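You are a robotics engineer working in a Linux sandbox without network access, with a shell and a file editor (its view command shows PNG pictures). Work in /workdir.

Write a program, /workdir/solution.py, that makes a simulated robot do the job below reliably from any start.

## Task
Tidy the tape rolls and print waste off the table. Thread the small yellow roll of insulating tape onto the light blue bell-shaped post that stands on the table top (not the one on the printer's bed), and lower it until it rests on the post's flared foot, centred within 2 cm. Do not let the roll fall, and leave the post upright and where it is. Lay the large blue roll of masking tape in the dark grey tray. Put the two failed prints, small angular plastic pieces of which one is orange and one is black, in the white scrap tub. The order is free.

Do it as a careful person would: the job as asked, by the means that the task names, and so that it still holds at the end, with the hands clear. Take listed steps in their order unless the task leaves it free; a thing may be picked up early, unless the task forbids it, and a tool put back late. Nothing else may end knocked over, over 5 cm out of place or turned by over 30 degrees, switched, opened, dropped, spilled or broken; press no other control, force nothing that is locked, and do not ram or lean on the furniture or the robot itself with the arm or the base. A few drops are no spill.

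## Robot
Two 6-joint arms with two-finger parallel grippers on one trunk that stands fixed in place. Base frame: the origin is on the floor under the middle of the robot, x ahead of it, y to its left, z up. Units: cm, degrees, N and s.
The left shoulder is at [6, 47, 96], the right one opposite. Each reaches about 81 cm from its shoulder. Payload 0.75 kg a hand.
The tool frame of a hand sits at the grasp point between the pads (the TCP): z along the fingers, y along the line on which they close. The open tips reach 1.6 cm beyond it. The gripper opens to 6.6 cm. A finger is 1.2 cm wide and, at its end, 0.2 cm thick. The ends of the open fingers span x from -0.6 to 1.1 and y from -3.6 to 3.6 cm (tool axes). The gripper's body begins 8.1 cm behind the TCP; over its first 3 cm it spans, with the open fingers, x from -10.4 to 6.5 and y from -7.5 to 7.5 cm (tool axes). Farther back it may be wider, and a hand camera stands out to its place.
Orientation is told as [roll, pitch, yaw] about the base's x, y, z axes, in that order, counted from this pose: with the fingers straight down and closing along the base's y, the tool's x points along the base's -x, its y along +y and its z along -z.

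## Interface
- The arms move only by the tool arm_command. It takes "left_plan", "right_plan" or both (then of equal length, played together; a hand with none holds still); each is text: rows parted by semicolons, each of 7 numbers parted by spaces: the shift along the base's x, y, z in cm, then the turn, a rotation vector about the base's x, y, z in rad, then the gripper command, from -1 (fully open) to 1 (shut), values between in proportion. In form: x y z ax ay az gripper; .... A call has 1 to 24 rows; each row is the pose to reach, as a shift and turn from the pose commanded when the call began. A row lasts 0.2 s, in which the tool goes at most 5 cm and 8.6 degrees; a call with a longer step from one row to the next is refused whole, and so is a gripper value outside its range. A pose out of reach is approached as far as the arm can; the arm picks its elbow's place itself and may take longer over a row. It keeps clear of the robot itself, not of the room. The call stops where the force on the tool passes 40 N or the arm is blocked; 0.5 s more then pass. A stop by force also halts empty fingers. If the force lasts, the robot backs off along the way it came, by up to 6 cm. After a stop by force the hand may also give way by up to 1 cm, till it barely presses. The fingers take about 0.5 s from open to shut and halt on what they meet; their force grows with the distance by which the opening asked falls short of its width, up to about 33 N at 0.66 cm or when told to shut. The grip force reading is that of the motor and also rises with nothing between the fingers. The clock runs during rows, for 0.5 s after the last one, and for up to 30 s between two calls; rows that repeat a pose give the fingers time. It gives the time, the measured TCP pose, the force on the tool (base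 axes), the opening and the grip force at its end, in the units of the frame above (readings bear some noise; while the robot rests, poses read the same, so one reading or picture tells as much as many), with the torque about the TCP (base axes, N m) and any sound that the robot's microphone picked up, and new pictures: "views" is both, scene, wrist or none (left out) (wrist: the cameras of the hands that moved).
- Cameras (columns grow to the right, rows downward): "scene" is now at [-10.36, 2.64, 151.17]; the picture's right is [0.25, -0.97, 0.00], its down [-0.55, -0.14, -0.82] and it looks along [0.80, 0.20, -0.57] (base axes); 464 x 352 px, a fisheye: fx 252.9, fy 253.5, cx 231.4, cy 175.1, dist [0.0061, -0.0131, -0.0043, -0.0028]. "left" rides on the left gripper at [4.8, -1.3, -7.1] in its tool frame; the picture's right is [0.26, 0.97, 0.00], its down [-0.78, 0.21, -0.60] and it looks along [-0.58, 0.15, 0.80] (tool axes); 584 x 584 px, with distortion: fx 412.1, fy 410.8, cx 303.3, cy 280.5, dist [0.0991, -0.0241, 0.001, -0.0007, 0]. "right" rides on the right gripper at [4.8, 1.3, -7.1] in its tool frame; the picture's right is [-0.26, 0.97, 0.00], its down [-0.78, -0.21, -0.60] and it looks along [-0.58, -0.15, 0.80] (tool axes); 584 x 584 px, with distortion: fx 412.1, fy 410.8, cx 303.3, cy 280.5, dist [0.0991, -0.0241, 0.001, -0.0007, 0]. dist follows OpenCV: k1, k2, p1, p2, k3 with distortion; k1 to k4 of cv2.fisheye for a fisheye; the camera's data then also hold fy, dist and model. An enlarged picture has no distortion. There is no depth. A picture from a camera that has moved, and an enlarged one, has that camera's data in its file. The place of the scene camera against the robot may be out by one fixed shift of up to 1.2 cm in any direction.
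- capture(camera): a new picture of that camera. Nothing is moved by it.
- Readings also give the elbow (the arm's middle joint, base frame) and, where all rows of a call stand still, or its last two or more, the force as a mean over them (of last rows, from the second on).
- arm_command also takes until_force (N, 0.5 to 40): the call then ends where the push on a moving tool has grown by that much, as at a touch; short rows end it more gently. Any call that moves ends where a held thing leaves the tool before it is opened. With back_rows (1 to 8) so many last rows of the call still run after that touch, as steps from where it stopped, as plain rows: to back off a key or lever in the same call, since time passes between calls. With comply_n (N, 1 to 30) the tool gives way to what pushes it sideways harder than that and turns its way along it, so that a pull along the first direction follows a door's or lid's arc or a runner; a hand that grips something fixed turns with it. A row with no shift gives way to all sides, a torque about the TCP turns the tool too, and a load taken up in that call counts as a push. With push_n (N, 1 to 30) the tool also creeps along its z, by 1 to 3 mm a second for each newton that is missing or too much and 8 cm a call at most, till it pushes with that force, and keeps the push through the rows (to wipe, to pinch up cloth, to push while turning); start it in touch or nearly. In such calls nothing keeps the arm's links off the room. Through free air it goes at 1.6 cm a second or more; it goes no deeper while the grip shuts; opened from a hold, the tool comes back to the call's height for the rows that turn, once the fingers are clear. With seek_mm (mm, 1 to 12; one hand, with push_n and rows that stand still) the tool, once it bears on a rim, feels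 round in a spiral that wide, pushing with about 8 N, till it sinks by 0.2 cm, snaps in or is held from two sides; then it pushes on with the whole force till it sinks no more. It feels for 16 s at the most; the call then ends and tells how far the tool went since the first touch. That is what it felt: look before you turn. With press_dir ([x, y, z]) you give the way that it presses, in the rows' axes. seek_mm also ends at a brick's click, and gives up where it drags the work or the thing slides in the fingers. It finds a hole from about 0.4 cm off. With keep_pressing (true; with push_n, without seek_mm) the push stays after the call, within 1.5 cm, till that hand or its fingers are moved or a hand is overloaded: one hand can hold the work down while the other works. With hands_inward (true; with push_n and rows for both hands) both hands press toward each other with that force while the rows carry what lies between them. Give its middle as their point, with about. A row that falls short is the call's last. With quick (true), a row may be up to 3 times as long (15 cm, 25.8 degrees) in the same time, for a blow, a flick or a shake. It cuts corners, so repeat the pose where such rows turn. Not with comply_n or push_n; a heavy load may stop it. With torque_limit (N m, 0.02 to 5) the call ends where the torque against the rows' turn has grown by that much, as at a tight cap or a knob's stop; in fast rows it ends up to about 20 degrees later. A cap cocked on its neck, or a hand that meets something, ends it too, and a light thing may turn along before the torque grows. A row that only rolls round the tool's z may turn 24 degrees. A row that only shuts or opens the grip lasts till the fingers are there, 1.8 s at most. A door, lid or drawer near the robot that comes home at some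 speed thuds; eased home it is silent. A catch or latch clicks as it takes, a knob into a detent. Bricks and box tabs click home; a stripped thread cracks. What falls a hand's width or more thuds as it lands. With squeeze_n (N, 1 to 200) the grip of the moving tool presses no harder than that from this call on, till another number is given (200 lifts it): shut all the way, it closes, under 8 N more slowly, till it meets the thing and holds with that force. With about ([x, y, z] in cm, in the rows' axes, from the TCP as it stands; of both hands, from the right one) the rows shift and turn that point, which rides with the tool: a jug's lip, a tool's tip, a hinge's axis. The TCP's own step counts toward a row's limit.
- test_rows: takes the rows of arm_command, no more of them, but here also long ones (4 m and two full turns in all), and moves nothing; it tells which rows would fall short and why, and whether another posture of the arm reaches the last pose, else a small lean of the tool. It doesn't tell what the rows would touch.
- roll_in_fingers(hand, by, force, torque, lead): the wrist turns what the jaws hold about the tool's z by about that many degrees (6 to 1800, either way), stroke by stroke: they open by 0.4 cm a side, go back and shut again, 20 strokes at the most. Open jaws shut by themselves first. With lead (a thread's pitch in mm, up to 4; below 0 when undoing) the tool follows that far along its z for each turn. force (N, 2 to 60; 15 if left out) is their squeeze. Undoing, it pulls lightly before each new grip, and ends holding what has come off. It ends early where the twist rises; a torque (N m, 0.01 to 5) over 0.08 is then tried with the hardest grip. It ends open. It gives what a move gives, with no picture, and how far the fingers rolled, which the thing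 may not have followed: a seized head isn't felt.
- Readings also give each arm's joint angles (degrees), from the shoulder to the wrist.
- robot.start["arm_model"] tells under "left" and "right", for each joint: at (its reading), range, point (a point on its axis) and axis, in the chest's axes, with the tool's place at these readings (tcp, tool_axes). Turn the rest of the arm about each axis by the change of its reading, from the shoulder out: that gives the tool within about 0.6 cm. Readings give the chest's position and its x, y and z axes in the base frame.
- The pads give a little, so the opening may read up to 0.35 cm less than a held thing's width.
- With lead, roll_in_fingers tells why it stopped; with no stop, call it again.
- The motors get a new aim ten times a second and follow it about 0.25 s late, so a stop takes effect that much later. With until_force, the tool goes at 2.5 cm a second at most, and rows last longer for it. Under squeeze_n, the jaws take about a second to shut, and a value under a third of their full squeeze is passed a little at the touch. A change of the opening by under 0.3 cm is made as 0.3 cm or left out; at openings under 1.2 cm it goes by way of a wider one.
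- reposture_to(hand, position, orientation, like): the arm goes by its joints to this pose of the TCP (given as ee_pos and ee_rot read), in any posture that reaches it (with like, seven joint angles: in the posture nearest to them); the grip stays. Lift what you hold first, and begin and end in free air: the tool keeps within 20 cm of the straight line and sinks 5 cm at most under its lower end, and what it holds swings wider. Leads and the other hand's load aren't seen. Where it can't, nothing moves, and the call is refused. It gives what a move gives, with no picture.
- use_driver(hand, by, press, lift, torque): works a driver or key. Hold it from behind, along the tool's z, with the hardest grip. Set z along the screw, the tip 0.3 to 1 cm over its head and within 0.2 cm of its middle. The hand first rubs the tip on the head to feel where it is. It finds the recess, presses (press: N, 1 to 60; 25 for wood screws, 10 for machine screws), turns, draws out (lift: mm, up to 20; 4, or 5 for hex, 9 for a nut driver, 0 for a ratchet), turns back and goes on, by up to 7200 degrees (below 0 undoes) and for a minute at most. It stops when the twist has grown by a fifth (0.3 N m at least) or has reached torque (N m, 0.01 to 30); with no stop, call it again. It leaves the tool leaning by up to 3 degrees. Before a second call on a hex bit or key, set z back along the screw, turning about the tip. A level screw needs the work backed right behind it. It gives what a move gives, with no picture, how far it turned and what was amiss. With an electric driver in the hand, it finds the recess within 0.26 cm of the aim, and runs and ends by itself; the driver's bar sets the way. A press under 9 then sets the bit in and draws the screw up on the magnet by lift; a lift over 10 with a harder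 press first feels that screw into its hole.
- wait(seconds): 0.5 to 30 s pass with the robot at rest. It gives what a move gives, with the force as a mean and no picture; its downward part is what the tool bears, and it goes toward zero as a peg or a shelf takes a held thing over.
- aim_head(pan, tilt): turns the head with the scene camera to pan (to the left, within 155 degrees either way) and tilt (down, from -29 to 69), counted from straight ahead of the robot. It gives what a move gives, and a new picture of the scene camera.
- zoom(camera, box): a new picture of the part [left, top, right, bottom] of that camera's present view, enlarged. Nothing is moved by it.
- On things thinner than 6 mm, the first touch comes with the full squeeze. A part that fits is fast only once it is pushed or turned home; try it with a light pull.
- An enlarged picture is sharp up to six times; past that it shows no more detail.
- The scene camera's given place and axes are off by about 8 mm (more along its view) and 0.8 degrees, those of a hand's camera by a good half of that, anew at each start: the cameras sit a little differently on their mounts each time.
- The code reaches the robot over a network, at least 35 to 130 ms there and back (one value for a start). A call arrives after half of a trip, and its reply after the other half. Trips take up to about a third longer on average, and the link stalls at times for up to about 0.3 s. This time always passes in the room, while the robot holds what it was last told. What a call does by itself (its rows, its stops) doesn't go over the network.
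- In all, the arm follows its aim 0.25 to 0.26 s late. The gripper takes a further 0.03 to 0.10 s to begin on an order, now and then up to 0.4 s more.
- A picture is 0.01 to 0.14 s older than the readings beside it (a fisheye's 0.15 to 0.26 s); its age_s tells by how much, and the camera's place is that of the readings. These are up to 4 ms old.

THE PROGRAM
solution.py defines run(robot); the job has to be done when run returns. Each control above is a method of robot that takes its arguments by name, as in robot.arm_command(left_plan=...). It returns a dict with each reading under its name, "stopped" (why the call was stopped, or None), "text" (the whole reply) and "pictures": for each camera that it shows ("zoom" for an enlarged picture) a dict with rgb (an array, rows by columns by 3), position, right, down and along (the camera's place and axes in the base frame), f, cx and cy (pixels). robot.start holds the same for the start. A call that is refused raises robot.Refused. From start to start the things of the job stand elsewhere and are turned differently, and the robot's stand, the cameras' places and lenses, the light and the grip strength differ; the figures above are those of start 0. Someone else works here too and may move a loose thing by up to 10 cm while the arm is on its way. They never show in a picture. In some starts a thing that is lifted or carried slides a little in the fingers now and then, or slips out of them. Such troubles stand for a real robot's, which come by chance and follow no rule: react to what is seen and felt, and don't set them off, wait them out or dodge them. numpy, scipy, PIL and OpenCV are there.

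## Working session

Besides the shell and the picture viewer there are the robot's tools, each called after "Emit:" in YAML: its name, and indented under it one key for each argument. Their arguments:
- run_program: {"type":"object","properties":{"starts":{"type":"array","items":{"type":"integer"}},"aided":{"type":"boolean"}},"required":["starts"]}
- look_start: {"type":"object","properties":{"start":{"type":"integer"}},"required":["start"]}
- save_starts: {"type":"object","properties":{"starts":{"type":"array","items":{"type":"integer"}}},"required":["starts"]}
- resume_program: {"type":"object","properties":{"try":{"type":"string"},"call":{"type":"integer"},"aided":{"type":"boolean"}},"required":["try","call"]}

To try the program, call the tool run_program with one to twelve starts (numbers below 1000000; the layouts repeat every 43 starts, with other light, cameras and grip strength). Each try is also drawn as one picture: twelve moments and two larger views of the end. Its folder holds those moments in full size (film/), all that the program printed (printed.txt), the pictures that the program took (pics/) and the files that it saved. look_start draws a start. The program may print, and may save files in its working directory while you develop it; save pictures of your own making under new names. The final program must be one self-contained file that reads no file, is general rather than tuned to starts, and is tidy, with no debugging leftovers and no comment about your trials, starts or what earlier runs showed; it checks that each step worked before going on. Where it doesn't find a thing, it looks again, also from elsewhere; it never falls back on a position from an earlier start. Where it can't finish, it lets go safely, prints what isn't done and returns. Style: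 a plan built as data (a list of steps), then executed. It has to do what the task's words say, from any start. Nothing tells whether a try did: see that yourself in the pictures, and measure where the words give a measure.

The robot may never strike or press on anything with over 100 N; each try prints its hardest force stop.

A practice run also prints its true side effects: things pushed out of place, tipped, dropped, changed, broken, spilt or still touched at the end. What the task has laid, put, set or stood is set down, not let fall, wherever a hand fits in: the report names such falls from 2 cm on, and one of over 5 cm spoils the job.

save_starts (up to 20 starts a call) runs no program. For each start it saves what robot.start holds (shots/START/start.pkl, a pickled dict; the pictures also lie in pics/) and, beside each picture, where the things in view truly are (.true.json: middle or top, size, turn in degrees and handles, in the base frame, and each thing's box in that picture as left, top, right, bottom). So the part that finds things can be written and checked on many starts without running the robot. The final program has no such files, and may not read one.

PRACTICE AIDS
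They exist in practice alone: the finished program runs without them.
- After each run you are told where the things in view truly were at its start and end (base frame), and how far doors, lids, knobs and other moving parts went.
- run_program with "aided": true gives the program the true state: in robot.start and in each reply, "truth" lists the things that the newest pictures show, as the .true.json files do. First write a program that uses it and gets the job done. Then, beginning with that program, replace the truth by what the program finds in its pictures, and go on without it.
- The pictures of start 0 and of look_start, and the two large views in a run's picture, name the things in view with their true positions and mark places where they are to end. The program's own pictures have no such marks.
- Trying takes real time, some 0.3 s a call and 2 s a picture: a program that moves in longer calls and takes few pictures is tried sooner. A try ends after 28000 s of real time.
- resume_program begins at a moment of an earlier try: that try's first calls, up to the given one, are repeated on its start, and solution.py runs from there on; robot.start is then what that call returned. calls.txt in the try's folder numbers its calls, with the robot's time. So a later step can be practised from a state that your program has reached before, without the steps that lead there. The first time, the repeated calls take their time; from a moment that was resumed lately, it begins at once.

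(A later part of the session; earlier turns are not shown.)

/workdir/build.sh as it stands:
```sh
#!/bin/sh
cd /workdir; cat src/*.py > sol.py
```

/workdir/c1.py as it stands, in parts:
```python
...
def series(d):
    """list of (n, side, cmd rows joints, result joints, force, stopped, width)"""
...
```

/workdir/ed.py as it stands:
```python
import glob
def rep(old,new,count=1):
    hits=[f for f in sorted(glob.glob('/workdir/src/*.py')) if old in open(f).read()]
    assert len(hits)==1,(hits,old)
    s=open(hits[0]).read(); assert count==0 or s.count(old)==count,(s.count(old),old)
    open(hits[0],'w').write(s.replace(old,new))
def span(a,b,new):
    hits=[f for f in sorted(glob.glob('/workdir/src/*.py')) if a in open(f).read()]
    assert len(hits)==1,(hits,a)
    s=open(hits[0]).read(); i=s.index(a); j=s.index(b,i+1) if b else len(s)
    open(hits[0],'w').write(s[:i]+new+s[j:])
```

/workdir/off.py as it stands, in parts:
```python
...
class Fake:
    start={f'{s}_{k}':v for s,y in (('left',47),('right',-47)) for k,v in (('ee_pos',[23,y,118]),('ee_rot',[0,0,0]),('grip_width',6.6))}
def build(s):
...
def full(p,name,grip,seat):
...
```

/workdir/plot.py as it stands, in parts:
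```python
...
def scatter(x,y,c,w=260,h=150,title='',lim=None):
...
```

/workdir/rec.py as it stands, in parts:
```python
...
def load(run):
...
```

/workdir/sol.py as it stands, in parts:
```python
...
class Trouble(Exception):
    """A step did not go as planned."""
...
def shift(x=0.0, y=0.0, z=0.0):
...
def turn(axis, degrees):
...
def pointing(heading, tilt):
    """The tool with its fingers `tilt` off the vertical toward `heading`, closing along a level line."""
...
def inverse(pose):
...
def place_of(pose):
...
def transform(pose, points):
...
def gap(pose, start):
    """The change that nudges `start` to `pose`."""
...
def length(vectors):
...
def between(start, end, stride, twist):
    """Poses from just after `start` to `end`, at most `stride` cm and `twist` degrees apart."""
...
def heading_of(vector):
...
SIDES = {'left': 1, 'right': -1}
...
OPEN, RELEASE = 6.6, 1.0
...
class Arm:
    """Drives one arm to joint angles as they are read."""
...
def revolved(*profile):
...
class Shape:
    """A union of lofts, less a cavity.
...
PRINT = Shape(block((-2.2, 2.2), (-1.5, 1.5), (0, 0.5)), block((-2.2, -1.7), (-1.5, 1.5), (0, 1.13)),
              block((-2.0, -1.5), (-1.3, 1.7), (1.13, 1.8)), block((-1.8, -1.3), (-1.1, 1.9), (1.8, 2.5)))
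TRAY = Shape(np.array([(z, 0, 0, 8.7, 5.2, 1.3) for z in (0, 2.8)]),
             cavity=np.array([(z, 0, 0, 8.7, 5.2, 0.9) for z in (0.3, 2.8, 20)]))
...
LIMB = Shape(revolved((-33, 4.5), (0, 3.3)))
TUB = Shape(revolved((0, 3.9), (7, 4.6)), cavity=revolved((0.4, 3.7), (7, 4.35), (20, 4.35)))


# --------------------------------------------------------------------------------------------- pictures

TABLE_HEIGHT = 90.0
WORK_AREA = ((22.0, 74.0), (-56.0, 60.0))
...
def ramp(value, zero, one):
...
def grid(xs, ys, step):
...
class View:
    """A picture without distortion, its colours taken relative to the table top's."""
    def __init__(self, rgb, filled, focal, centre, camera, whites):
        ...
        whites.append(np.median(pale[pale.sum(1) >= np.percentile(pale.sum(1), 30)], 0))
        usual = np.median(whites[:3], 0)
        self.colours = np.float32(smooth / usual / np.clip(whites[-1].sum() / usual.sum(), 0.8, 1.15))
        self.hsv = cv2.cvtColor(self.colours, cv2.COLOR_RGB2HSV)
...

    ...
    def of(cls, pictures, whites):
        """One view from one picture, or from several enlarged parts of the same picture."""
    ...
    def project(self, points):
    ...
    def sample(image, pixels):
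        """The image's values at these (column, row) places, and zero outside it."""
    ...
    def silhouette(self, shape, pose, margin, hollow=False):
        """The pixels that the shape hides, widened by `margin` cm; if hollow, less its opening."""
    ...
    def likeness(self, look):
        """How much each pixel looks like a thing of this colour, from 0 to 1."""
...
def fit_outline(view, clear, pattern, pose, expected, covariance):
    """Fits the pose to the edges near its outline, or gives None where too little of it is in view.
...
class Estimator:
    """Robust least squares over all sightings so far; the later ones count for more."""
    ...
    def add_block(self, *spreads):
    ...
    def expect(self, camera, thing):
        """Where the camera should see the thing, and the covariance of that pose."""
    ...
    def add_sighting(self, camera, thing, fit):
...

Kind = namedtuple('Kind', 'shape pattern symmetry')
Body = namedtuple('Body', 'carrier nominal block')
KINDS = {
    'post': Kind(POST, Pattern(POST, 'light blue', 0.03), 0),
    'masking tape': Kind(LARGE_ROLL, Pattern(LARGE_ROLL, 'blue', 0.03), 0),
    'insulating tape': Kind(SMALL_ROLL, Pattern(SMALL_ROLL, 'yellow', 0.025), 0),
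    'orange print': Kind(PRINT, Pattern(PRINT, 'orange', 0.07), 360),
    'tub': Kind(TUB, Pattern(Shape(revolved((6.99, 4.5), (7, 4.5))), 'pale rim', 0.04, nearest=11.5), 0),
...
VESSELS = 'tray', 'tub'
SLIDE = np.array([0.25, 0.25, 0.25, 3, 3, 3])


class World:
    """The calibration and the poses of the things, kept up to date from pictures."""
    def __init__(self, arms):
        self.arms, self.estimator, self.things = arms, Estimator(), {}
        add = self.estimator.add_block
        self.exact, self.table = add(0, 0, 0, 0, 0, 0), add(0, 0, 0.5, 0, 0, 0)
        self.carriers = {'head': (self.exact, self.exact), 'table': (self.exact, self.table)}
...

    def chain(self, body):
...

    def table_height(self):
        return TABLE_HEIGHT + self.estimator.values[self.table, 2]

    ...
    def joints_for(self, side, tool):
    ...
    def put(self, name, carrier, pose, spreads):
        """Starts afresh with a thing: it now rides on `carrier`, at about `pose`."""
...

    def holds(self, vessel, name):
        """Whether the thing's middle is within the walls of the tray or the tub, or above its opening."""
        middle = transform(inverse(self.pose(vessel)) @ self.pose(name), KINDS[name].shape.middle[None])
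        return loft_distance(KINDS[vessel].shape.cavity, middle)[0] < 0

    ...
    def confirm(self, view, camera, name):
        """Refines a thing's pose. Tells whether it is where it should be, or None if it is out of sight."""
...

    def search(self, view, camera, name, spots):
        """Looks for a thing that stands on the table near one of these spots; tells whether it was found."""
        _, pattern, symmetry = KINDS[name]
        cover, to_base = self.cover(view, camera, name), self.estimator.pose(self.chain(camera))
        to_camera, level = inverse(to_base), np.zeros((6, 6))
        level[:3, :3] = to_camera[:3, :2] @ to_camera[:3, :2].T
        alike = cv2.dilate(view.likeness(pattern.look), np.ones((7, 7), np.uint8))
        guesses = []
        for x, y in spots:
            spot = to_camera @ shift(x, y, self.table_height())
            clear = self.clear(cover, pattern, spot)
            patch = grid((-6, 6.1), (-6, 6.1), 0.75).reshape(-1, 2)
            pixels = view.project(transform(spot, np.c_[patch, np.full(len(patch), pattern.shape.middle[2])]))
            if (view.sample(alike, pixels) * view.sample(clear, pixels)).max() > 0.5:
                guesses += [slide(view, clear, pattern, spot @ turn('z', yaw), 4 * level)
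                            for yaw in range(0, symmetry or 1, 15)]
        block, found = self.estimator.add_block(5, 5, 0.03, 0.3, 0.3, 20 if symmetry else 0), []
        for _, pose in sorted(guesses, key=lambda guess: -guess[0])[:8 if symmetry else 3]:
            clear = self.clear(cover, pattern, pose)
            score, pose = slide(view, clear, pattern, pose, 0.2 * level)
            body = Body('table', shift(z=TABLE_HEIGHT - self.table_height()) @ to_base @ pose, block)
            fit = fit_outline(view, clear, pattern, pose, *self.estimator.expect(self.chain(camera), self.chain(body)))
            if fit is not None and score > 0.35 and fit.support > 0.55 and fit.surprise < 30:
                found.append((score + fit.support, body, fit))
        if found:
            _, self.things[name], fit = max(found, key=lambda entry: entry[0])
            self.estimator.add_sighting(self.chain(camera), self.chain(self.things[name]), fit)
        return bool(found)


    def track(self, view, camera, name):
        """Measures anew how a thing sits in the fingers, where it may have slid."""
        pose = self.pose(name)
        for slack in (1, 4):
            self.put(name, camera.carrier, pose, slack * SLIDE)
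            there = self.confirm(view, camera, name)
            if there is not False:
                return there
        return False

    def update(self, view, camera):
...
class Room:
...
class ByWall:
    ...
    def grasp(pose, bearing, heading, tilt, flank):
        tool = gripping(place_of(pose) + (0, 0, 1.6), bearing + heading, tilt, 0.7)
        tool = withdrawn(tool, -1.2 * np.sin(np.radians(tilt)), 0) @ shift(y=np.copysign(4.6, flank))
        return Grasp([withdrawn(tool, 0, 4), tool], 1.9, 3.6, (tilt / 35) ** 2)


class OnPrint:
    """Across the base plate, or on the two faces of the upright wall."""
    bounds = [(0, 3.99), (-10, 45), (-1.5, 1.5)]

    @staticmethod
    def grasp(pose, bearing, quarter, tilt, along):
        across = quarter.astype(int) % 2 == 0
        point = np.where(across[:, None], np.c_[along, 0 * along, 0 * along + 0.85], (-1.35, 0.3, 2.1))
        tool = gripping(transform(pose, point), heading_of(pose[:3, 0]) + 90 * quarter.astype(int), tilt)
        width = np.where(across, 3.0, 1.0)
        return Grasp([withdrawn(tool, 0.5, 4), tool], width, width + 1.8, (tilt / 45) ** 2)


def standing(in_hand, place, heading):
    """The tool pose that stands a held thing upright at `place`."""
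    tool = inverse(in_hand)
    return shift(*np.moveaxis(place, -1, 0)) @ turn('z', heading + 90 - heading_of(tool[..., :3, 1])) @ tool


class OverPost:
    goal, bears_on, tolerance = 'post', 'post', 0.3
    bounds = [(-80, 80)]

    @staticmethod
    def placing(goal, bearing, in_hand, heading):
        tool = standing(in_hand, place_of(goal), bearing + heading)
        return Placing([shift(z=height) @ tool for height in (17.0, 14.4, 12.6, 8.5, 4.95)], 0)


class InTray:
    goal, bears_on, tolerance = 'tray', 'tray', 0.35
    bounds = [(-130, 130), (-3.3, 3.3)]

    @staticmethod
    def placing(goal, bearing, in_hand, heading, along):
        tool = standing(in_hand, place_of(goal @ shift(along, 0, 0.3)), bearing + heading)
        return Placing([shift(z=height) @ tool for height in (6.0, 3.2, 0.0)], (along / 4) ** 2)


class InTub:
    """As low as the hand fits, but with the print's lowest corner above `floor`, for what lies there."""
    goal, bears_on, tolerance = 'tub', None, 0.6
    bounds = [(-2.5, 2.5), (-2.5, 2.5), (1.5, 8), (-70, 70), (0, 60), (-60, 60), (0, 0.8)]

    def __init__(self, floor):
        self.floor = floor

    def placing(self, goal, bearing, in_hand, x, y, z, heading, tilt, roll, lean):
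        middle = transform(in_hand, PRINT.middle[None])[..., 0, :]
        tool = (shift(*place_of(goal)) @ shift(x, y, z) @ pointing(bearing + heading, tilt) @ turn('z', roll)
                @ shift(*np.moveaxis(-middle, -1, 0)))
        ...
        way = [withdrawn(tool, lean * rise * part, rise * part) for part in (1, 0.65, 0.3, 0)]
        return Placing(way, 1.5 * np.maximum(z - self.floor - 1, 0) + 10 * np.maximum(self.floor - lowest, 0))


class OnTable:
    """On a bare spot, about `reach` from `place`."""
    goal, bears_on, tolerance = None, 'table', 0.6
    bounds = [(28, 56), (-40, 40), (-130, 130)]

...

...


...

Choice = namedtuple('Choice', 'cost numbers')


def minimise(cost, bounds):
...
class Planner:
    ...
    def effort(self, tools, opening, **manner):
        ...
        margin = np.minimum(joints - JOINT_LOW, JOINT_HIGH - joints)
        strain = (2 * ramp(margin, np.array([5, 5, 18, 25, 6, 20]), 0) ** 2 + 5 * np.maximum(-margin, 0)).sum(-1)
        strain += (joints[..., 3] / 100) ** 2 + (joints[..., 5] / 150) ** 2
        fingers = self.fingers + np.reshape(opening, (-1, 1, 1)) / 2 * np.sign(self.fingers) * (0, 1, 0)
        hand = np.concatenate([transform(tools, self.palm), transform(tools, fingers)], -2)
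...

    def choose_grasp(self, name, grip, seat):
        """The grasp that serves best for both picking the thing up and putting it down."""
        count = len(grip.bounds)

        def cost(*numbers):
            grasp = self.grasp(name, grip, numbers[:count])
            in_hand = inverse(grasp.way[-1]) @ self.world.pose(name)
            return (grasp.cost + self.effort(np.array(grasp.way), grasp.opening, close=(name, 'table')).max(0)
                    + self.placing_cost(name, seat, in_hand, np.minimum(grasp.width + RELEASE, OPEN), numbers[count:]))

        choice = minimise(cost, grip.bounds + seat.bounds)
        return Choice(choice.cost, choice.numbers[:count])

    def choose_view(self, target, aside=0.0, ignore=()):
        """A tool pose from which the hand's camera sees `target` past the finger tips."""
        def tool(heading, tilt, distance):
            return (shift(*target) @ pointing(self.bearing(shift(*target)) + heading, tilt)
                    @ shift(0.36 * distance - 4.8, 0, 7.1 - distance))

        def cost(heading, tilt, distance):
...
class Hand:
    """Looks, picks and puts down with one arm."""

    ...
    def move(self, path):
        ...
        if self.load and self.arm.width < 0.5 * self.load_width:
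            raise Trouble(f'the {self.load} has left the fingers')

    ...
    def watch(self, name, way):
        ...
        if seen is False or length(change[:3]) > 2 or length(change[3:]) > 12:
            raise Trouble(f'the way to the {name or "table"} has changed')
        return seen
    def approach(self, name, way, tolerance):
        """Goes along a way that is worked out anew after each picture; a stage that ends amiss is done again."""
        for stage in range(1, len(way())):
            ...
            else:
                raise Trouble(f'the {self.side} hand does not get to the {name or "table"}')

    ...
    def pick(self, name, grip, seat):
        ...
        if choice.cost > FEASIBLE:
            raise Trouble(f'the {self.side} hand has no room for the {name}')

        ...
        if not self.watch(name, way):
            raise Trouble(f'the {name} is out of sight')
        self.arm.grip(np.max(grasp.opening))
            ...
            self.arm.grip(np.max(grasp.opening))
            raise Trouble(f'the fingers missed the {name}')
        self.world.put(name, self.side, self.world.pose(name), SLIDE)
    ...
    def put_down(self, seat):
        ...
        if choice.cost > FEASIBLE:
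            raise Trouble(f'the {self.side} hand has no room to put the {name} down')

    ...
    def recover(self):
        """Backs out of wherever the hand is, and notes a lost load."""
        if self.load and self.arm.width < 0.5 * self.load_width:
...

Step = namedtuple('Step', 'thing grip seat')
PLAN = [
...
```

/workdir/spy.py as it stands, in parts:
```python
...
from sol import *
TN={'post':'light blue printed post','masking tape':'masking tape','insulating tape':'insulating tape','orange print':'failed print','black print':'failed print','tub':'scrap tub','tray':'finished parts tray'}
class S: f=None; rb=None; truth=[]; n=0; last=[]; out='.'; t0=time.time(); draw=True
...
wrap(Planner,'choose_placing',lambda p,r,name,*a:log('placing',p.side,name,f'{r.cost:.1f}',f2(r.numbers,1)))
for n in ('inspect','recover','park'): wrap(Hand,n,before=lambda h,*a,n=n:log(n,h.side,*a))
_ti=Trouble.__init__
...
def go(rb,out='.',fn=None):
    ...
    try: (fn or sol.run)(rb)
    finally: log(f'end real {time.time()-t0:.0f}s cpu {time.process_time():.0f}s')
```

```bash
cd /workdir; cat > /tmp/e2.py <<'E'
from ed import rep, span
rep('''        usual = np.median(whites[:3], 0)
''','''        usual = np.median(sorted(whites, key=sum)[len(whites) // 2:], 0)
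''')
# ---- world
span('Kind = namedtuple','Body = ',"Kind = namedtuple('Kind', 'shape pattern symmetry')\n")
rep('''SLIDE = np.array([0.25, 0.25, 0.25, 3, 3, 3])
''','''SLIDE, NUDGE = np.array([0.25, 0.25, 0.25, 3, 3, 3]), np.array([0.6, 0.6, 0.15, 1.5, 1.5, 6])
TUMBLES = turn('y', -90), turn('x', 90), turn('x', -102), turn('y', 150)
RING_HEIGHT = 4.9


def lying(shape, attitude):
    """The pose in which the shape lies on a floor in this attitude, with its middle above the origin."""
    x, y, _ = transform(attitude, shape.middle[None])[0]
    return shift(-x, -y, -transform(attitude, shape.corners)[:, 2].min()) @ attitude


def around(place):
    return place[:2] + grid((-9, 10), (-9, 10), 9).reshape(-1, 2)
''')
rep('''        self.arms, self.estimator, self.things = arms, Estimator(), {}
''','''        self.arms, self.estimator, self.things = arms, Estimator(), {}
        self.fallen, self.binned = set(), set()
''')
rep('''    def table_height(self):''','''    def middle(self, name):
        return transform(self.pose(name), KINDS[name].shape.middle[None])[0]

    def table_height(self):''')
rep('''        middle = transform(inverse(self.pose(vessel)) @ self.pose(name), KINDS[name].shape.middle[None])
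''','''        middle = transform(inverse(self.pose(vessel)), self.middle(name)[None])
''')
rep('''    def holds(self, vessel, name):''','''    def drop(self, name):
        """Guesses where a thing that has left the fingers has landed: below them, or down the post."""
        x, y, _ = self.middle(name)
        threaded = length(place_of(self.pose('post'))[:2] - (x, y)) < 0.6
        self.put(name, 'table', shift(x, y, self.table_height() + threaded * RING_HEIGHT), 2 * NUDGE)
        self.fallen.add(name)

    def holds(self, vessel, name):''')
span('    def search(self, view, camera, name, spots):',None,'''    def search(self, view, camera, name, spots):
        """Looks for a thing that lies on the table near one of these spots; tells whether it was found."""
        shape, pattern, symmetry = KINDS[name]
        cover, to_base = self.cover(view, camera, name), self.estimator.pose(self.chain(camera))
        to_camera, level = inverse(to_base), np.zeros((6, 6))
        level[:3, :3] = to_camera[:3, :2] @ to_camera[:3, :2].T
        alike = cv2.dilate(view.likeness(pattern.look), np.ones((7, 7), np.uint8))
        fallen, patch = name in self.fallen, grid((-6, 6.1), (-6, 6.1), 0.75).reshape(-1, 2)
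        lies = [turn('z', yaw) @ lying(shape, attitude) for yaw in range(0, symmetry or 1, 15)
                for attitude in (np.eye(4),) + (TUMBLES if fallen and shape is PRINT else ())]
        guesses = []
        for x, y in spots:
            spot = to_camera @ shift(x, y, self.table_height())
            clear = self.clear(cover, pattern, spot)
            pixels = view.project(transform(spot, np.c_[patch, np.full(len(patch), pattern.shape.middle[2])]))
            if (view.sample(alike, pixels) * view.sample(clear, pixels)).max() > 0.5:
                guesses += [slide(view, clear, pattern, spot @ lie, 4 * level) for lie in lies]
        rise, lean = (0.4, 6) if fallen else (0.03, 0.3)
        block, found = self.estimator.add_block(5, 5, rise, lean, lean, 20 if symmetry else 0), []
        for _, pose in sorted(guesses, key=lambda guess: -guess[0])[:3 + len(lies) // 5]:
            clear = self.clear(cover, pattern, pose)
            score, pose = slide(view, clear, pattern, pose, 0.2 * level)
            body = Body('table', shift(z=TABLE_HEIGHT - self.table_height()) @ to_base @ pose, block)
            fit = fit_outline(view, clear, pattern, pose, *self.estimator.expect(self.chain(camera), self.chain(body)))
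            if fit is not None and score > 0.35 and fit.support > 0.65 and fit.surprise < 30:
                found.append((score + fit.support, body, fit))
        if found:
            _, self.things[name], fit = max(found, key=lambda entry: entry[0])
            self.estimator.add_sighting(self.chain(camera), self.chain(self.things[name]), fit)
        return bool(found)

    def follow(self, view, camera, name, slacks):
        """Measures anew, with ever more slack, a thing that may have slid in the fingers or been nudged."""
        body, pose = self.things[name], self.pose(name)
        for spreads in slacks:
            self.put(name, body.carrier, pose, spreads)
            seen = self.confirm(view, camera, name)
            if seen:
                return True
            self.things[name] = body
        return seen

    def update(self, view, camera):
        """Refines all that is in view. Tells for each thing whether it was seen, or None if it could not be."""
        self.estimator.time += 1
        if camera.carrier in self.arms and self.arms[camera.carrier].width > OPEN - 0.1:
            self.confirm(view, camera, 'fingers')
        seen = dict.fromkeys(KINDS)
        for name, body in sorted(self.things.items(), key=lambda entry: entry[1].carrier == 'table'):
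            if body.carrier == camera.carrier:
                seen[name] = self.follow(view, camera, name, (SLIDE, 3 * SLIDE, 7 * SLIDE))
            else:
                seen[name] = self.confirm(view, camera, name)
        for name in [name for name in seen if seen[name] is False and self.things[name].carrier == 'table']:
            seen[name] = bool(self.follow(view, camera, name, [NUDGE])
                              or self.search(view, camera, name, around(self.middle(name))))
        return seen

    def shows_in_tub(self, view, camera, name):
        """Whether a patch of a print's colour shows within the tub's rim."""
        tub = inverse(self.estimator.pose(self.chain(camera))) @ self.pose('tub')
        inside = view.silhouette(TUB_MOUTH, tub, 0) & (self.cover(view, camera, 'tub') > length(place_of(tub)))
        look = KINDS[name].pattern.look
        alike = view.likeness(look) * (view.hsv[..., 2] < 0.3 if look == 'black' else 1)
        return alike[inside].sum() * (length(place_of(tub)) / view.focal) ** 2 > 0.8

''')
rep('''cavity=revolved((0.4, 3.7), (7, 4.35), (20, 4.35)))
''','''cavity=revolved((0.4, 3.7), (7, 4.35), (20, 4.35)))
TUB_MOUTH = Shape(revolved((6.99, 4.1), (7, 4.1)))
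''')
# ---- grips and seats
rep('''        tool = withdrawn(tool, -1.2 * np.sin(np.radians(tilt)), 0) @ shift(y=np.copysign(4.6, flank))
''','''        tool = withdrawn(tool, -0.6 * np.sin(np.radians(tilt)), 0) @ shift(y=np.copysign(4.6, flank))
''')
span('class OnPrint:','def standing','''class OnPrint:
    """On the faces of the upright wall, across the base plate or on its faces: whichever are nearest upright."""
    bounds = [(0, 3.99), (-10, 45), (-1.5, 1.5)]
    points = np.array([(-1.35, 0.3, 2.1), (0, 0, 0.25), (0.9, 0, 0.25)])
    plays, widths = np.array([(0, 0, 0), (1, 0, 0), (0.4, 0, 0)]), np.array([1.0, 3.0, 0.5])

    @classmethod
    def grasp(cls, pose, bearing, choice, tilt, along):
        axis = np.sort(np.argsort(np.abs(pose[2, :3]))[:2])[choice.astype(int) % 2]
        line, point = pose[:3, axis].T, transform(pose, cls.points[axis] + along[:, None] * cls.plays[axis])
        point[:, 2] = np.maximum(point[:, 2], transform(pose, PRINT.corners)[:, 2].min() + 0.9)
        tool = gripping(point, heading_of(line) + 90 + 180 * (choice // 2), tilt)
        cost = (tilt / 45) ** 2 + 30 * line[:, 2] ** 2
        return Grasp([withdrawn(tool, 0.5, 4), tool], cls.widths[axis], cls.widths[axis] + 1.8, cost)


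''')
span('class OverPost:','class InTub','''class OverPost:
    goal, bears_on, tolerance, easy = 'post', 'post', (0.27, 0.27, 0.7), 8
    bounds = [(-80, 80)]

    @staticmethod
    def placing(goal, bearing, in_hand, heading):
        tool = standing(in_hand, place_of(goal), bearing + heading)
        return Placing([shift(z=height) @ tool for height in (17.0, 14.5, 12.5, 8.5, RING_HEIGHT - 0.1)], 0)

    @staticmethod
    def holds(world, name):
        x, y, z = place_of(inverse(world.pose('post')) @ world.pose(name))
        return np.hypot(x, y) < 1 and abs(z - RING_HEIGHT) < 1.2


class InTray:
    goal, bears_on, tolerance, easy = 'tray', 'tray', (0.35, 0.35, 0.6), 6
    bounds = [(-130, 130), (-3.3, 3.3)]

    @staticmethod
    def placing(goal, bearing, in_hand, heading, along):
        tool = standing(in_hand, place_of(goal @ shift(along, 0, 0.3)), bearing + heading)
        return Placing([shift(z=height) @ tool for height in (6.0, 3.2, 1.4, 0.0)], (along / 4) ** 2)

    @staticmethod
    def holds(world, name):
        corners = transform(inverse(world.pose('tray')) @ world.pose(name), KINDS[name].shape.corners)
        return world.holds('tray', name) and corners[:, 2].max() < TRAY.high[2] + 1.2


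''')
rep("goal, bears_on, tolerance = 'tub', None, 0.6","goal, bears_on, tolerance, easy = 'tub', None, (0.6, 0.6, 2.0), 16")
rep('''10 * np.maximum(self.floor - lowest, 0))
''','''10 * np.maximum(self.floor - lowest, 0))

    @staticmethod
    def holds(world, name):
        return name in world.binned
''')
rep("goal, bears_on, tolerance = None, 'table', 0.6","goal, bears_on, tolerance = None, 'table', (1.0, 1.0, 0.8)")
rep('''        strain = (2 * ramp(margin, np.array([5, 5, 18, 25, 6, 20]), 0) ** 2 + 5 * np.maximum(-margin, 0)).sum(-1)
        strain += (joints[..., 3] / 100) ** 2 + (joints[..., 5] / 150) ** 2
''','''        strain = (2 * ramp(margin, np.array([5, 5, 10, 25, 6, 20]), 0) ** 2 + 5 * np.maximum(-margin, 0)).sum(-1)
        # With the elbow nearly straight, the joints' friction reads as a force that stops the arm.
        strain += 6 * ramp(joints[..., 2], 44, 22) ** 2 + (joints[..., 3] / 100) ** 2 + (joints[..., 5] / 150) ** 2
''')
E
python /tmp/e2.py
cat > src/90_hand.py <<'E'


# ------------------------------------------------------------------------------------------------ skills

FEASIBLE = 25.0
SURVEY_BOXES = [48, 112, 178, 242], [159, 108, 304, 253], [286, 112, 416, 242]


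class Head:
    """Looks through enlarged parts of the scene camera's picture."""

    def __init__(self, robot, world):
        self.robot, self.world, self.whites = robot, world, []
        self.scene = robot.aim_head(pan=0, tilt=45)['pictures']['scene']

    def view(self, boxes):
        pictures = [self.robot.zoom(camera='scene', box=box)['pictures']['zoom'] for box in boxes]
        return View.of(pictures, self.whites), self.world.camera('head', pictures[0])

    def look_at(self, name, half=55):
        scene = self.scene
        ray = transform(inverse(camera_pose(scene)), self.world.middle(name)[None])[0]
        pixel = ray[:2] / length(ray[:2]) * scene['f'] * np.arctan2(length(ray[:2]), ray[2]) + (scene['cx'], scene['cy'])
        pixel = np.clip(pixel, half, np.array(scene['rgb'].shape[1::-1]) - half - 1).astype(int)
        return self.world.update(*self.view([np.r_[pixel - half, pixel + half].tolist()]))[name]


class Hand:
    """Looks, picks and puts down with one arm."""

    def __init__(self, robot, world, room, head, side):
        self.robot, self.world, self.head, self.side = robot, world, head, side
        self.arm, self.planner = world.arms[side], Planner(world, room, side)
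        self.load, self.load_width = None, 0.0
        self.way_back, self.whites = [], []

    def tool(self):
        return self.world.tool(self.side)

    def in_hand(self):
        return inverse(self.tool()) @ self.world.pose(self.load)

    def view(self):
        picture = self.robot.capture(camera=self.side)['pictures'][self.side]
        return View.of([picture], self.whites), self.world.camera(self.side, picture)

    def has_lost_load(self):
        return self.load and self.arm.width < 0.5 * self.load_width

    def move(self, path):
        self.arm.follow(path)
        if self.has_lost_load():
            raise Trouble(f'the {self.load} has left the fingers')

    def travel(self, tool):
        self.move(self.planner.route(self.world.joints_for(self.side, tool), self.load))

    def slide(self, tool):
        self.move(self.world.joints_for(self.side, between(self.tool(), tool, 0.7, 3)))

    def is_parked(self):
        return np.abs(self.arm.joints - self.arm.home).max() < 5

    def park(self):
        if not self.is_parked():
            self.move(self.planner.route(self.arm.home, self.load))

    def inspect(self, name):
        """Looks at a thing from nearby, from other sides too if need be; tells whether it is there."""
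        for aside in (0, 40, -40):
            self.travel(self.planner.choose_view(self.world.middle(name), aside, (name,)))
            view, camera = self.view()
            seen = self.world.update(view, camera)[name]
            if seen and name in self.world.fallen and KINDS[name].shape is PRINT:
                seen = self.world.search(view, camera, name, [self.world.middle(name)[:2]])
            if seen:
                return True
        return False

    def scout(self, name):
        """Sweeps the table from above with the hand's camera; tells whether the thing was found."""
        for heading in np.array([0, -30, -60]) * SIDES[self.side]:
            self.travel(shift(*self.arm.shoulder) @ turn('z', heading) @ shift(32, 0, 24) @ pointing(0, 0))
            view, camera = self.view()
            self.world.update(view, camera)
            if self.world.search(view, camera, name, EVERYWHERE):
                return True
        return False

    def watch(self, name, way, with_head=False):
        """Looks, makes sure that the way is much the same afterwards, and tells whether `name` was seen."""
        before = way()[-1]
        seen = self.world.update(*self.view())
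        there = seen.get(name)
        if name and (with_head or there is False):
            from_head = self.head.look_at(name)
            there = there if from_head is None else there or from_head
        if self.load and seen[self.load] is False:
            raise Trouble(f'the {self.load} has turned in the fingers')
        change = gap(way()[-1], before)
        if there is False or length(change[:3]) > 2 or length(change[3:]) > 12:
            raise Trouble(f'the way to the {name or "table"} has changed')
        return there

    def approach(self, name, way, tolerance):
        """Goes along a way that is worked out anew after each picture; a stage that ends amiss is done again."""
        for stage in range(1, len(way())):
            self.way_back, trim = way()[:stage], np.zeros(3)
            for leniency in (1.0, 1.1, 1.25, 1.5):
                self.slide(shift(*trim) @ way()[stage])
                trim += np.clip(0.5 * (place_of(way()[stage]) - place_of(self.tool())), -0.2, 0.2)
                self.watch(name, way)
                if length((place_of(way()[stage]) - place_of(self.tool())) / tolerance) < leniency:
                    break
                self.slide(way()[stage - 1])
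            else:
                raise Trouble(f'the {self.side} hand does not get to the {name or "table"}')

    def withdraw(self):
        while self.way_back:
            self.slide(self.way_back[-1])
            self.way_back.pop()

    def pick(self, name, grip, seat):
        for sight in filter(None, (seat.goal, name)):
            if not self.inspect(sight):
                raise Trouble(f'the {sight} is not where it was')
        choice = self.planner.choose_grasp(name, grip, seat)
        if choice.cost > FEASIBLE:
            raise Trouble(f'the {self.side} hand has no room for the {name}')

        def way():
            return [tool[0] for tool in self.planner.grasp(name, grip, choice.numbers).way]

        grasp = self.planner.grasp(name, grip, choice.numbers)
        width, opening = np.max(grasp.width), np.max(grasp.opening)
        self.travel(way()[0])
        if not self.watch(name, way):
            raise Trouble(f'the {name} is out of sight')
        self.arm.grip(opening)
        self.approach(name, way, 0.35)
        self.arm.grip(0)
        if not max(width - 0.6, 0.4 * width) < self.arm.width < width + 0.9:
            self.arm.grip(opening)
            raise Trouble(f'the fingers missed the {name}')
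        self.world.put(name, self.side, self.world.pose(name), SLIDE)
        self.load, self.load_width = name, self.arm.width
        self.way_back = [shift(z=4) @ self.tool()]
        self.withdraw()
        self.world.update(*self.view())

    def put_down(self, seat):
        name, opening = self.load, min(self.arm.width + RELEASE, OPEN)
        choice = self.planner.choose_placing(name, seat, self.in_hand(), opening)
        if choice.cost > FEASIBLE:
            raise Trouble(f'the {self.side} hand has no room to put the {name} down')

        def way():
            return [tool[0] for tool in self.planner.placing(seat, self.in_hand(), choice.numbers).way]

        self.travel(way()[0])
        self.watch(seat.goal, way, with_head=True)
        self.approach(seat.goal, way, seat.tolerance)
        self.world.put(name, 'table', self.world.pose(name), SLIDE)
        self.load = None
        self.arm.grip(opening)
        self.withdraw()
        self.arm.grip(OPEN)

    def recover(self):
        """Backs out of wherever the hand is, and notes a lost load."""
        for _ in range(3):
            if self.has_lost_load():
                self.world.drop(self.load)
                self.load = None
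            with suppress(Trouble):
                self.withdraw()
                if not self.load:
                    self.arm.grip(OPEN)
                return
        self.way_back = []
E
cat > src/95_job.py <<'E'


# ----------------------------------------------------------------------------------------------- the job

Step = namedtuple('Step', 'thing grip seat')
PLAN = [
    Step('orange print', OnPrint, InTub(floor=1.0)),
    Step('black print', OnPrint, InTub(floor=2.5)),
    Step('masking tape', ByWall, InTray),
    Step('insulating tape', AcrossRoll, OverPost),
]
ATTEMPTS = 6


class Job:
    def __init__(self, robot):
        self.world = World({side: Arm(robot, side) for side in SIDES})
        for arm in self.world.arms.values():
            arm.reset(arm.home)
        self.room, self.head = Room(self.world), Head(robot, self.world)
        self.hands = [Hand(robot, self.world, self.room, self.head, side) for side in SIDES]
        self.missing, self.relayed = set(KINDS), set()

    def holder(self):
        return next((hand for hand in self.hands if hand.load), None)

    def nearest_hand(self, name):
        return min(self.hands, key=lambda hand: length(hand.arm.shoulder - self.world.middle(name)))

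    def best_hand(self, name, grip, seat):
        """The hand that best takes a thing to this seat, and what that costs."""
        costs = [hand.planner.choose_grasp(name, grip, seat).cost for hand in self.hands]
        return self.hands[np.argmin(costs)], min(costs)

    def park(self):
        for hand in self.hands:
            if not hand.load:
                hand.park()

    def survey(self):
        """Goes over the whole table with the head, the free hands out of the way."""
        self.park()
        world, (view, camera) = self.world, self.head.view(SURVEY_BOXES)
        for name, seen in world.update(view, camera).items():
            if name in world.binned or any(hand.load == name for hand in self.hands):
                continue
            if seen or ((seen is False or name in self.missing) and world.search(view, camera, name, EVERYWHERE)):
                self.missing.discard(name)
            elif seen is False:
                self.missing.add(name)
        if not self.holder():
            self.room.map_clutter(view, camera)

    def find(self, name):
        """Looks with the hands for a thing that the head does not find: where it was, then all over."""
        if name in self.world.things:
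            hand = self.nearest_hand(name)
            if hand.inspect(name) or self.is_binned(hand, name):
                return self.missing.discard(name)
        for hand in self.hands:
            self.park()
            if hand.scout(name):
                return self.missing.discard(name)
        raise Trouble(f'the {name} is nowhere to be seen')

    def is_binned(self, hand, name, from_here=False):
        """Looks into the tub for a print, which is off the table for good if it shows there."""
        if KINDS[name].shape is not PRINT or 'tub' not in self.world.things:
            return False
        if not from_here:
            hand.inspect('tub')
        if self.world.shows_in_tub(*hand.view(), name):
            del self.world.things[name]
            self.world.binned.add(name)
        return name in self.world.binned

    def is_done(self, step):
        names = {step.thing, step.seat.goal}
        return not self.holder() and not names & self.missing and step.seat.holds(self.world, step.thing)

    def relay(self, step):
        """Sets a thing down where the hand nearest its seat can take it the way the seat demands."""
        shoulder = self.nearest_hand(step.seat.goal).arm.shoulder
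        reach = min(length(self.world.middle(step.seat.goal) - shoulder), 60)
        spot = OnTable(self.room, shoulder, reach)
        hand, _ = self.best_hand(step.thing, step.grip, spot)
        hand.pick(step.thing, step.grip, spot)
        self.relayed.add(step.thing)
        hand.put_down(spot)

    def advance(self, step):
        """Takes a step as far as it goes in one run, from the state that the last survey showed."""
        hand = self.holder()
        if hand is None:
            for name in self.missing & {step.thing, step.seat.goal, 'post'}:
                self.find(name)
                self.park()
            if self.is_done(step):
                return
            hand, cost = self.best_hand(*step)
            if cost > (FEASIBLE if step.thing in self.relayed else step.seat.easy):
                return self.relay(step)
            hand.pick(*step)
        hand.put_down(step.seat)
        if not (self.is_binned(hand, step.thing, from_here=True) or hand.inspect(step.thing)):
            self.world.drop(step.thing)
            self.missing.add(step.thing)

    def unload(self):
        """Sets whatever is held down on the table."""
        for _ in range(3):
            hand = self.holder()
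            if hand:
                self.safely(hand.put_down, OnTable(self.room, place_of(hand.tool()), 0))

    def safely(self, action, *arguments):
        """Runs an action and tells whether it went through; if not, the hands back out."""
        try:
            action(*arguments)
            return True
        except Trouble as trouble:
            print(trouble)
            for hand in self.hands:
                hand.recover()
            return False

    def carry_out(self, step):
        failures = 0
        for _ in range(ATTEMPTS):
            if self.is_done(step):
                break
            failures = 0 if self.safely(self.advance, step) or not self.holder() else failures + 1
            if failures > 1:
                self.unload()
            self.safely(self.survey)
        self.unload()


def run(robot):
    job = Job(robot)
    job.safely(job.survey)
    for step in PLAN * 2:
        job.carry_out(step)
    job.safely(job.park)
    for step in PLAN:
        if not job.is_done(step):
            print(f'not done: the {step.thing} to the {step.seat.goal}')
E
python - <<'E'
from ed import rep
rep('''EVERYWHERE = grid''','''EVERYWHERE = grid''') if 0 else None
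rep('''def camera_pose(picture):''','''EVERYWHERE = grid(*WORK_AREA, 9).reshape(-1, 2) + 4


def camera_pose(picture):''')
E
./build.sh; python -c "import sol, spy"; sed -i "s/for n in ('inspect','recover','park'):/for n in ('inspect','recover','scout'):/" spy.py
cat >> spy.py <<'E'
wrap(World,'shows_in_tub',lambda W,r,view,cam,name:(canvas(view),save(view),log('  in tub',name,r)))
for n in ('relay','advance'): wrap(Job,n,before=lambda j,step,n=n:log(n,step.thing))
wrap(Job,'find',before=lambda j,name:log('find',name))
E
cat > b6.py <<'E'
from off import *
import sys
class H: pass
def minbend(p,name,grip,seat):
    import sol; got=[]; m=sol.minimise
    sol.minimise=lambda c,b:(got.append(m(c,b)),got[-1])[1]
    c=p.choose_grasp(name,grip,seat); sol.minimise=m; n=got[0].numbers; k=len(grip.bounds)
    g=p.grasp(name,grip,n[:k]); ih=inverse(g.way[-1])@p.world.pose(name); pl=p.placing(seat,ih,n[k:])
    b=[p.world.joints_for(p.side,np.array(w))[...,2].min() for w in (g.way,pl.way)]
    return c.cost,p.side[0],b,n.ravel(),(pl.way[-1]@ih)[0]
def best(P,*a): return min((minbend(P[k],*a) for k in SIDES),key=lambda r:r[0])
def fmt(r): return f'{r[1]}{r[0]:5.1f} {r[2][0]:3.0f} {r[2][1]:3.0f}'
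for s in map(int,sys.argv[1:]):
    W,room,P=build(s); o=[]
    for name,grip,seat in PLAN:
        r=best(P,name,grip,seat); t=fmt(r)
        if seat.goal=='tub': t+=f' z{transform(r[4],PRINT.corners)[:,2].min()-90:.1f}'
        if r[0]>min(seat.easy,4) and seat.goal!='tub' or r[0]>seat.easy:
            sh=min((a.shoulder for a in W.arms.values()),key=lambda x:length(x-W.middle(seat.goal)))
            a=best(P,name,grip,OnTable(room,sh,min(length(W.middle(seat.goal)-sh),60))); body=W.things[name]
            W.put(name,'table',a[4],[0]*6); t+=f' [{fmt(a)} @{a[4][0,3]:.0f},{a[4][1,3]:.0f} {fmt(best(P,name,grip,seat))}]'; W.things[name]=body
        o.append(t)
        if seat.goal=='tub': del W.things[name]
    print(f'{s:2d}',' | '.join(o),flush=True)
E
sed -i "s/('grip_width',6.6))/('grip_width',6.6),('joint angles',[0]*7))/" off.py
(OMP_NUM_THREADS=1 python b6.py $(seq 0 21) > /tmp/o1.txt 2>&1 & OMP_NUM_THREADS=1 python b6.py $(seq 22 42) > /tmp/o2.txt 2>&1; wait); cat /tmp/o1.txt /tmp/o2.txt
```

```text
 0 r  5.6  80  42 z3.0 | r  2.9  53  41 z3.0 | l  1.1 124  38 | l  1.0 117  76
 1 r  3.4  63  41 z1.9 | r  1.6  82  42 z2.5 | l  0.8 103  38 | l  1.0 107  71
 2 r  5.7  65  43 z1.6 | r  5.3  42  42 z4.4 | l  1.2 121  38 | l  1.0 120  48
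 3 r  0.7  95  42 z1.0 | r  0.6  89  44 z2.5 | r159.3 -15  55 [l  0.0  75  69 @29,8 r  0.9  53  38] | r  1.0  56  65
 4 r  5.4  27  41 z1.2 | r  1.0  76  43 z2.5 | l  1.6 121  38 | r  1.0  46  60
 5 r  0.8  78  44 z1.0 | r  0.5  94  44 z2.5 | r 10.0  17  53 [l  0.0  78  66 @29,6 r  0.8  53  38] | r  1.0  88  55
 6 r  4.7  61  43 z1.1 | r  3.1  43  41 z3.2 | l  0.8 112  38 | l  1.0 117  78
 7 l  5.2  45  37 z1.2 | r  3.4  59  41 z3.4 | l  0.8 112  38 | l  1.0 110  54
 8 r  3.6  79  33 z1.0 | r  2.2  84  41 z2.6 | l249.8  92 -32 [l  0.0  79  64 @31,7 r  2.8  72  38] | r  1.3  50  43
 9 r  3.8  51  41 z2.2 | r  1.7  69  41 z2.5 | l  0.5 121  38 | l  1.0 108  59
10 l  6.1  40  31 z1.2 | r  4.0  46  41 z3.8 | l  0.8 117  38 | l  1.0 104  80
11 r  3.1  80  41 z1.6 | r  1.3  55  43 z2.5 | l  1.1 119  38 | l  1.0  87  53
12 r  4.7  47  46 z1.1 | r  2.9  82  41 z3.1 | l  0.5 102  38 | l  1.0 105  84
13 r  3.7  88  40 z2.2 | r  1.5  87  42 z2.5 | l  1.6 123  38 | r  1.3  43  57
14 r  1.9  99  41 z1.3 | r  1.2  82  42 z2.5 | l  6.3 121  30 [l  0.0  87  72 @28,8 r  0.7  44  38] | l  3.0  87  36
15 r 11.7  40  37 z4.4 | l  4.2  44  41 z3.9 | l  0.4 116  39 | l  1.0 112  48
16 r  5.1  36  41 z2.6 | r  3.4  93  41 z2.6 | l  0.8 106  38 | l  1.2 112  43
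17 r  3.7  83  41 z2.0 | r  1.5  83  42 z2.5 | r  2.9  35  45 | r  1.0  51  68
18 r  2.6  91  41 z1.6 | r  1.2  92  43 z2.5 | l 12.2  83  15 [l  0.3  80  44 @38,2 l 11.2  89  18] | r  2.1  40  89
19 r  7.8  31  41 z3.3 | r  2.9  58  40 z3.1 | l  3.2 118  32 | l  3.8  38  48
20 r  4.2  91  40 z1.7 | r  1.5  66  42 z2.5 | l  1.1 117  38 | l  1.0  91  44
21 r  3.3  76  41 z2.1 | r  2.4  44  42 z2.5 | l  1.1 125  38 | l  1.0 103  44
22 r  2.2  78  41 z1.4 | r  1.6  84  43 z2.5 | r  3.8  35  34 | r  1.1  44  56
23 r  2.6  52  40 z1.5 | r  2.2  57  44 z2.5 | l  1.6 123  38 | l  1.1 113  43
24 r  3.9 106  41 z1.0 | r  1.5  81  42 z2.5 | l  4.3 111  34 [l  0.3  93  43 @33,-7 l  3.8  72  34] | l  1.0  86  44
25 r  5.4  71  33 z1.2 | r  4.2  63  41 z3.9 | l  0.8 114  38 | l  1.0 106  71
26 l  5.5  42  41 z3.0 | r  4.2  53  41 z4.0 | l  0.5 115  38 | l  1.1  94  78
27 r  2.9  91  41 z1.5 | r  1.6  66  42 z2.5 | l  1.6 119  38 | l  1.0  68  56
28 r  3.2  51  40 z1.7 | r  1.3  97  43 z2.5 | l  1.6 132  38 | l  1.0  64  76
29 r  2.9  63  40 z1.4 | r  1.8  81  43 z2.5 | l  1.6 118  38 | l  1.0  95  44
30 r  1.0  84  42 z1.0 | r  0.7 103  44 z2.5 | l 10.8 121  17 [l  0.0  84  66 @31,7 r  3.8  70  32] | r  1.0  59  47
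31 r  4.4  44  41 z2.5 | r  2.4  42  42 z2.6 | l  0.8 126  38 | l  1.0 115  70
32 r  4.2  68  41 z2.3 | r  1.9  92  42 z2.5 | l  1.6 127  38 | r  1.3  43  46
33 r  1.5  73  46 z1.0 | r  0.6  95  43 z2.5 | r 97.8  -3  70 [l  0.0  61  73 @28,9 r  0.8  46  38] | r  1.1  68  69
34 r  2.6  46  41 z1.6 | r  1.3  87  43 z2.5 | l  7.3 108  29 [l  1.3  81  43 @32,-5 l  7.2  82  29] | r  2.5  78  38
35 r  1.1  99  43 z1.0 | r  1.2  90  42 z2.5 | l 10.4 125  19 [l  0.4  89  87 @28,14 r  2.6  48  34] | r  1.0  45  60
36 r  1.5 109  42 z1.0 | r  1.0 111  52 z2.5 | l 10.2 114  21 [l  0.0  78  67 @30,8 r  2.5  66  36] | r  1.0  55  81
37 r  1.6  63  41 z1.0 | r  0.9 101  43 z2.5 | l 11.4 124  19 [l  0.7 107  43 @42,-4 r  2.2  78  37] | r  1.0  48  88
38 r  1.6  99  41 z1.0 | r  0.9  93  42 z2.5 | l256.7  97 -34 [l  0.0  53  70 @29,8 r  3.0  73  38] | r  1.4  75  43
39 r  5.3  43  45 z1.2 | r  3.5  65  41 z3.7 | l  0.8 117  38 | l  1.0  98  82
40 r  0.9  78  42 z1.0 | r  0.5  94  43 z2.5 | r 13.5  13  70 [l  0.0  63  69 @29,8 r  0.8  46  38] | r  1.0  53  97
41 r  4.6  44  40 z2.7 | r  3.1  81  40 z2.8 | l  1.6 124  38 | l  1.0  60  64
42 r  4.7  64  45 z1.0 | r  2.7  65  41 z3.0 | l  1.1 115  38 | l  1.0 121  44
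```

```bash
cd /workdir; cat > /tmp/e3.py <<'E'
from ed import rep, span
span('''    def choose_grasp(self, name, grip, seat):''','    def choose_view','''    def choose_grasp(self, name, grip, seat):
        """The grasp that serves best for both picking the thing up and putting it down, and where it then lies."""
        count = len(grip.bounds)

        def held(numbers):
            grasp = self.grasp(name, grip, numbers[:count])
            return grasp, inverse(grasp.way[-1]) @ self.world.pose(name)

        def cost(*numbers):
            grasp, in_hand = held(numbers)
            return (grasp.cost + self.effort(np.array(grasp.way), grasp.opening, close=(name, 'table')).max(0)
                    + self.placing_cost(name, seat, in_hand, np.minimum(grasp.width + RELEASE, OPEN), numbers[count:]))

        choice = minimise(cost, grip.bounds + seat.bounds)
        _, in_hand = held(choice.numbers)
        outcome = self.placing(seat, in_hand, choice.numbers[count:]).way[-1] @ in_hand
        return Transfer(choice.cost, self.side, seat, choice.numbers[:count], outcome[0])

''')
rep('''Choice = namedtuple('Choice', 'cost numbers')
''','''Choice = namedtuple('Choice', 'cost numbers')
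Transfer = namedtuple('Transfer', 'cost side seat numbers outcome')
''')
rep('''

# ------------------------------------------------------------------------------------------------ skills
''','''

def best_transfer(planners, name, grip, seat):
    return min((planner.choose_grasp(name, grip, seat) for planner in planners), key=lambda transfer: transfer.cost)


def next_transfer(planners, name, grip, seat, reluctance):
    """Straight to the seat, or first to a spot on the table if that costs less by `reluctance`."""
    best = best_transfer(planners, name, grip, seat)
    world, limit = planners[0].world, best.cost - reluctance
    body = world.things[name]
    for planner in planners if limit > 1 else ():
        reach = min(length(world.middle(seat.goal) - planner.arm.shoulder), 60)
        first = best_transfer(planners, name, grip, OnTable(planner.room, planner.arm.shoulder, reach))
        world.put(name, 'table', first.outcome, SLIDE)
        cost = first.cost + planner.choose_grasp(name, grip, seat).cost
        world.things[name] = body
        if cost < limit:
            best, limit = first, cost
    return best


# ------------------------------------------------------------------------------------------------ skills
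''')
rep("goal, bears_on, tolerance, easy = 'post', 'post', (0.27, 0.27, 0.7), 8","goal, bears_on, tolerance = 'post', 'post', (0.27, 0.27, 0.7)")
rep("goal, bears_on, tolerance, easy = 'tray', 'tray', (0.35, 0.35, 0.6), 6","goal, bears_on, tolerance = 'tray', 'tray', (0.35, 0.35, 0.6)")
rep("goal, bears_on, tolerance, easy = 'tub', None, (0.6, 0.6, 2.0), 16","goal, bears_on, tolerance = 'tub', None, (0.6, 0.6, 2.0)")
E
python /tmp/e3.py; ./build.sh
cat > b6.py <<'E'
from off import *
import sys
COM=np.array([[-0.62,0.07,0.65]])
def bends(p,name,grip,t):
    g=p.grasp(name,grip,t.numbers); ih=inverse(g.way[-1])@p.world.pose(name)
    return f"{t.side[0]}{t.cost:5.1f} {p.world.joints_for(p.side,np.array(g.way))[...,2].min():3.0f} {p.world.joints_for(p.side,t.outcome@inverse(ih))[0,2]:3.0f}"+(f" fall{transform(t.outcome,COM)[0,2]-91.05:.1f} c{int(t.numbers[0,0])%2}" if t.seat.goal=='tub' else '')
for s in map(int,sys.argv[1:]):
    W,room,P=build(s); o=[]; t0=time.time()
    for name,grip,seat in PLAN:
        t=next_transfer(list(P.values()),name,grip,seat,3); x=bends(P[t.side],name,grip,t)
        if t.seat is not seat:
            body=W.things[name]; W.put(name,'table',t.outcome,[0]*6); u=best_transfer(P.values(),name,grip,seat); x=f'[{x} @{t.outcome[0,3]:.0f},{t.outcome[1,3]:.0f} {bends(P[u.side],name,grip,u)}]'; W.things[name]=body
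        o.append(x)
        if seat.goal=='tub': del W.things[name]
    print(f'{s:2d}',' | '.join(o),f'{time.time()-t0:.0f}s',flush=True)
E
(OMP_NUM_THREADS=1 python b6.py 0 2 4 6 7 10 14 15 16 > /tmp/o1.txt 2>&1 & OMP_NUM_THREADS=1 python b6.py 18 19 22 24 25 26 30 34 39 > /tmp/o2.txt 2>&1; wait); cat /tmp/o1.txt /tmp/o2.txt
```

```text
 0 r  5.6  80  42 fall3.8 c0 | r  2.9  53  41 fall3.7 c0 | l  1.1 124  48 | l  1.0 117  95 18s
 2 r  5.7  65  43 fall3.0 c0 | r  5.3  42  42 fall4.5 c0 | l  1.2 121  48 | l  1.0 120  71 26s
 4 r  5.4  27  42 fall1.1 c0 | r  1.0  76  43 fall2.3 c0 | l  1.6 121  47 | r  1.0  46  80 20s
 6 r  4.7  61  44 fall2.5 c0 | r  3.1  43  41 fall3.6 c0 | l  0.8 112  48 | l  1.0 117  97 19s
 7 l  5.2  45  42 fall3.0 c0 | r  3.4  59  41 fall4.1 c0 | l  0.8 112  48 | l  1.0 110  75 18s
10 l  6.1  40  38 fall2.7 c0 | r  4.0  46  41 fall4.5 c0 | l  0.8 117  48 | l  1.0 104  99 25s
14 r  1.9  99  41 fall1.5 c0 | r  1.2  82  44 fall2.3 c0 | [l  0.0  87  77 @28,8 r  0.7  44  49] | l  3.0  87  58 17s
15 [r  2.6  38  97 @29,-8 l  5.0  42  46 fall2.4 c0] | l  4.2  44  41 fall4.1 c0 | l  0.4 116  49 | l  1.0 112  70 30s
16 r  5.1  36  41 fall3.0 c0 | r  3.4  93  41 fall2.8 c0 | l  0.8 106  48 | l  1.2 112  65 20s
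18 r  2.6  91  41 fall2.0 c0 | r  1.2  92  43 fall2.5 c0 | l 12.2  83  29 | r  2.1  40 105 15s
19 r  7.8  31  41 fall3.2 c0 | r  2.9  58  40 fall3.7 c0 | l  3.2 118  42 | l  3.8  38  71 19s
22 r  2.2  78  41 fall1.8 c0 | r  1.6  84  43 fall2.6 c0 | r  3.8  35  43 | r  1.1  44  77 12s
24 r  3.9 106  43 fall1.9 c0 | r  1.5  81  42 fall2.9 c0 | l  4.3 111  43 | l  1.0  86  67 15s
25 r  5.4  71  39 fall2.5 c0 | r  4.2  63  41 fall4.5 c0 | l  0.8 114  48 | l  1.0 106  91 25s
26 l  5.5  42  41 fall3.7 c0 | r  4.2  53  41 fall4.6 c0 | l  0.5 115  49 | l  1.1  94  98 25s
30 r  1.0  84  43 fall0.8 c0 | r  0.7 103  45 fall2.1 c0 | [l  0.0  84  71 @31,7 r  3.8  70  42] | r  1.0  59  70 17s
34 r  2.6  46  41 fall1.9 c0 | r  1.3  87  43 fall2.6 c0 | l  7.3 108  38 | r  2.5  78  59 16s
39 r  5.3  43  45 fall2.7 c0 | r  3.5  65  41 fall4.2 c0 | l  0.8 117  48 | l  1.0  98 101 19s
```

```bash
cd /workdir; ls runs/013_start1; cat > c6.py <<'E'
from c1 import *
import glob
from plot import *
X=[];Y=[];C=[]
for d in sorted(glob.glob('runs/01[0-4]*')):
    for e in series(d):
        if e['q'][2]<60:
            X.append(e['q'][2]);Y.append(length(e['force']));C.append((0,0,255) if e['stopped'] else (0,160,0) if '013' in d else (255,0,0))
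            if e['stopped']: print(d,e['n'],e['q0'].round(),e['q'].round(),e['force'],e['stopped'][:150])
save([[scatter(X,Y,C,900,450,'force vs elbow',(0,45))]])
E
python c6.py
```

```text
calls.txt
film
film.png
log.txt
looks
pics
printed.txt
rec.pkl
solution.py
runs/013_start1 133 [-28.  57.  22.   6.  86. -21.] [-28.  57.  25.   5.  84. -20.] [ 6.  -2.8  2.4] stopped in row 4 (left hand): the force on the tool passed its limit at 40 N (the readings are from after the stop); the commanded pose is now the mea
```

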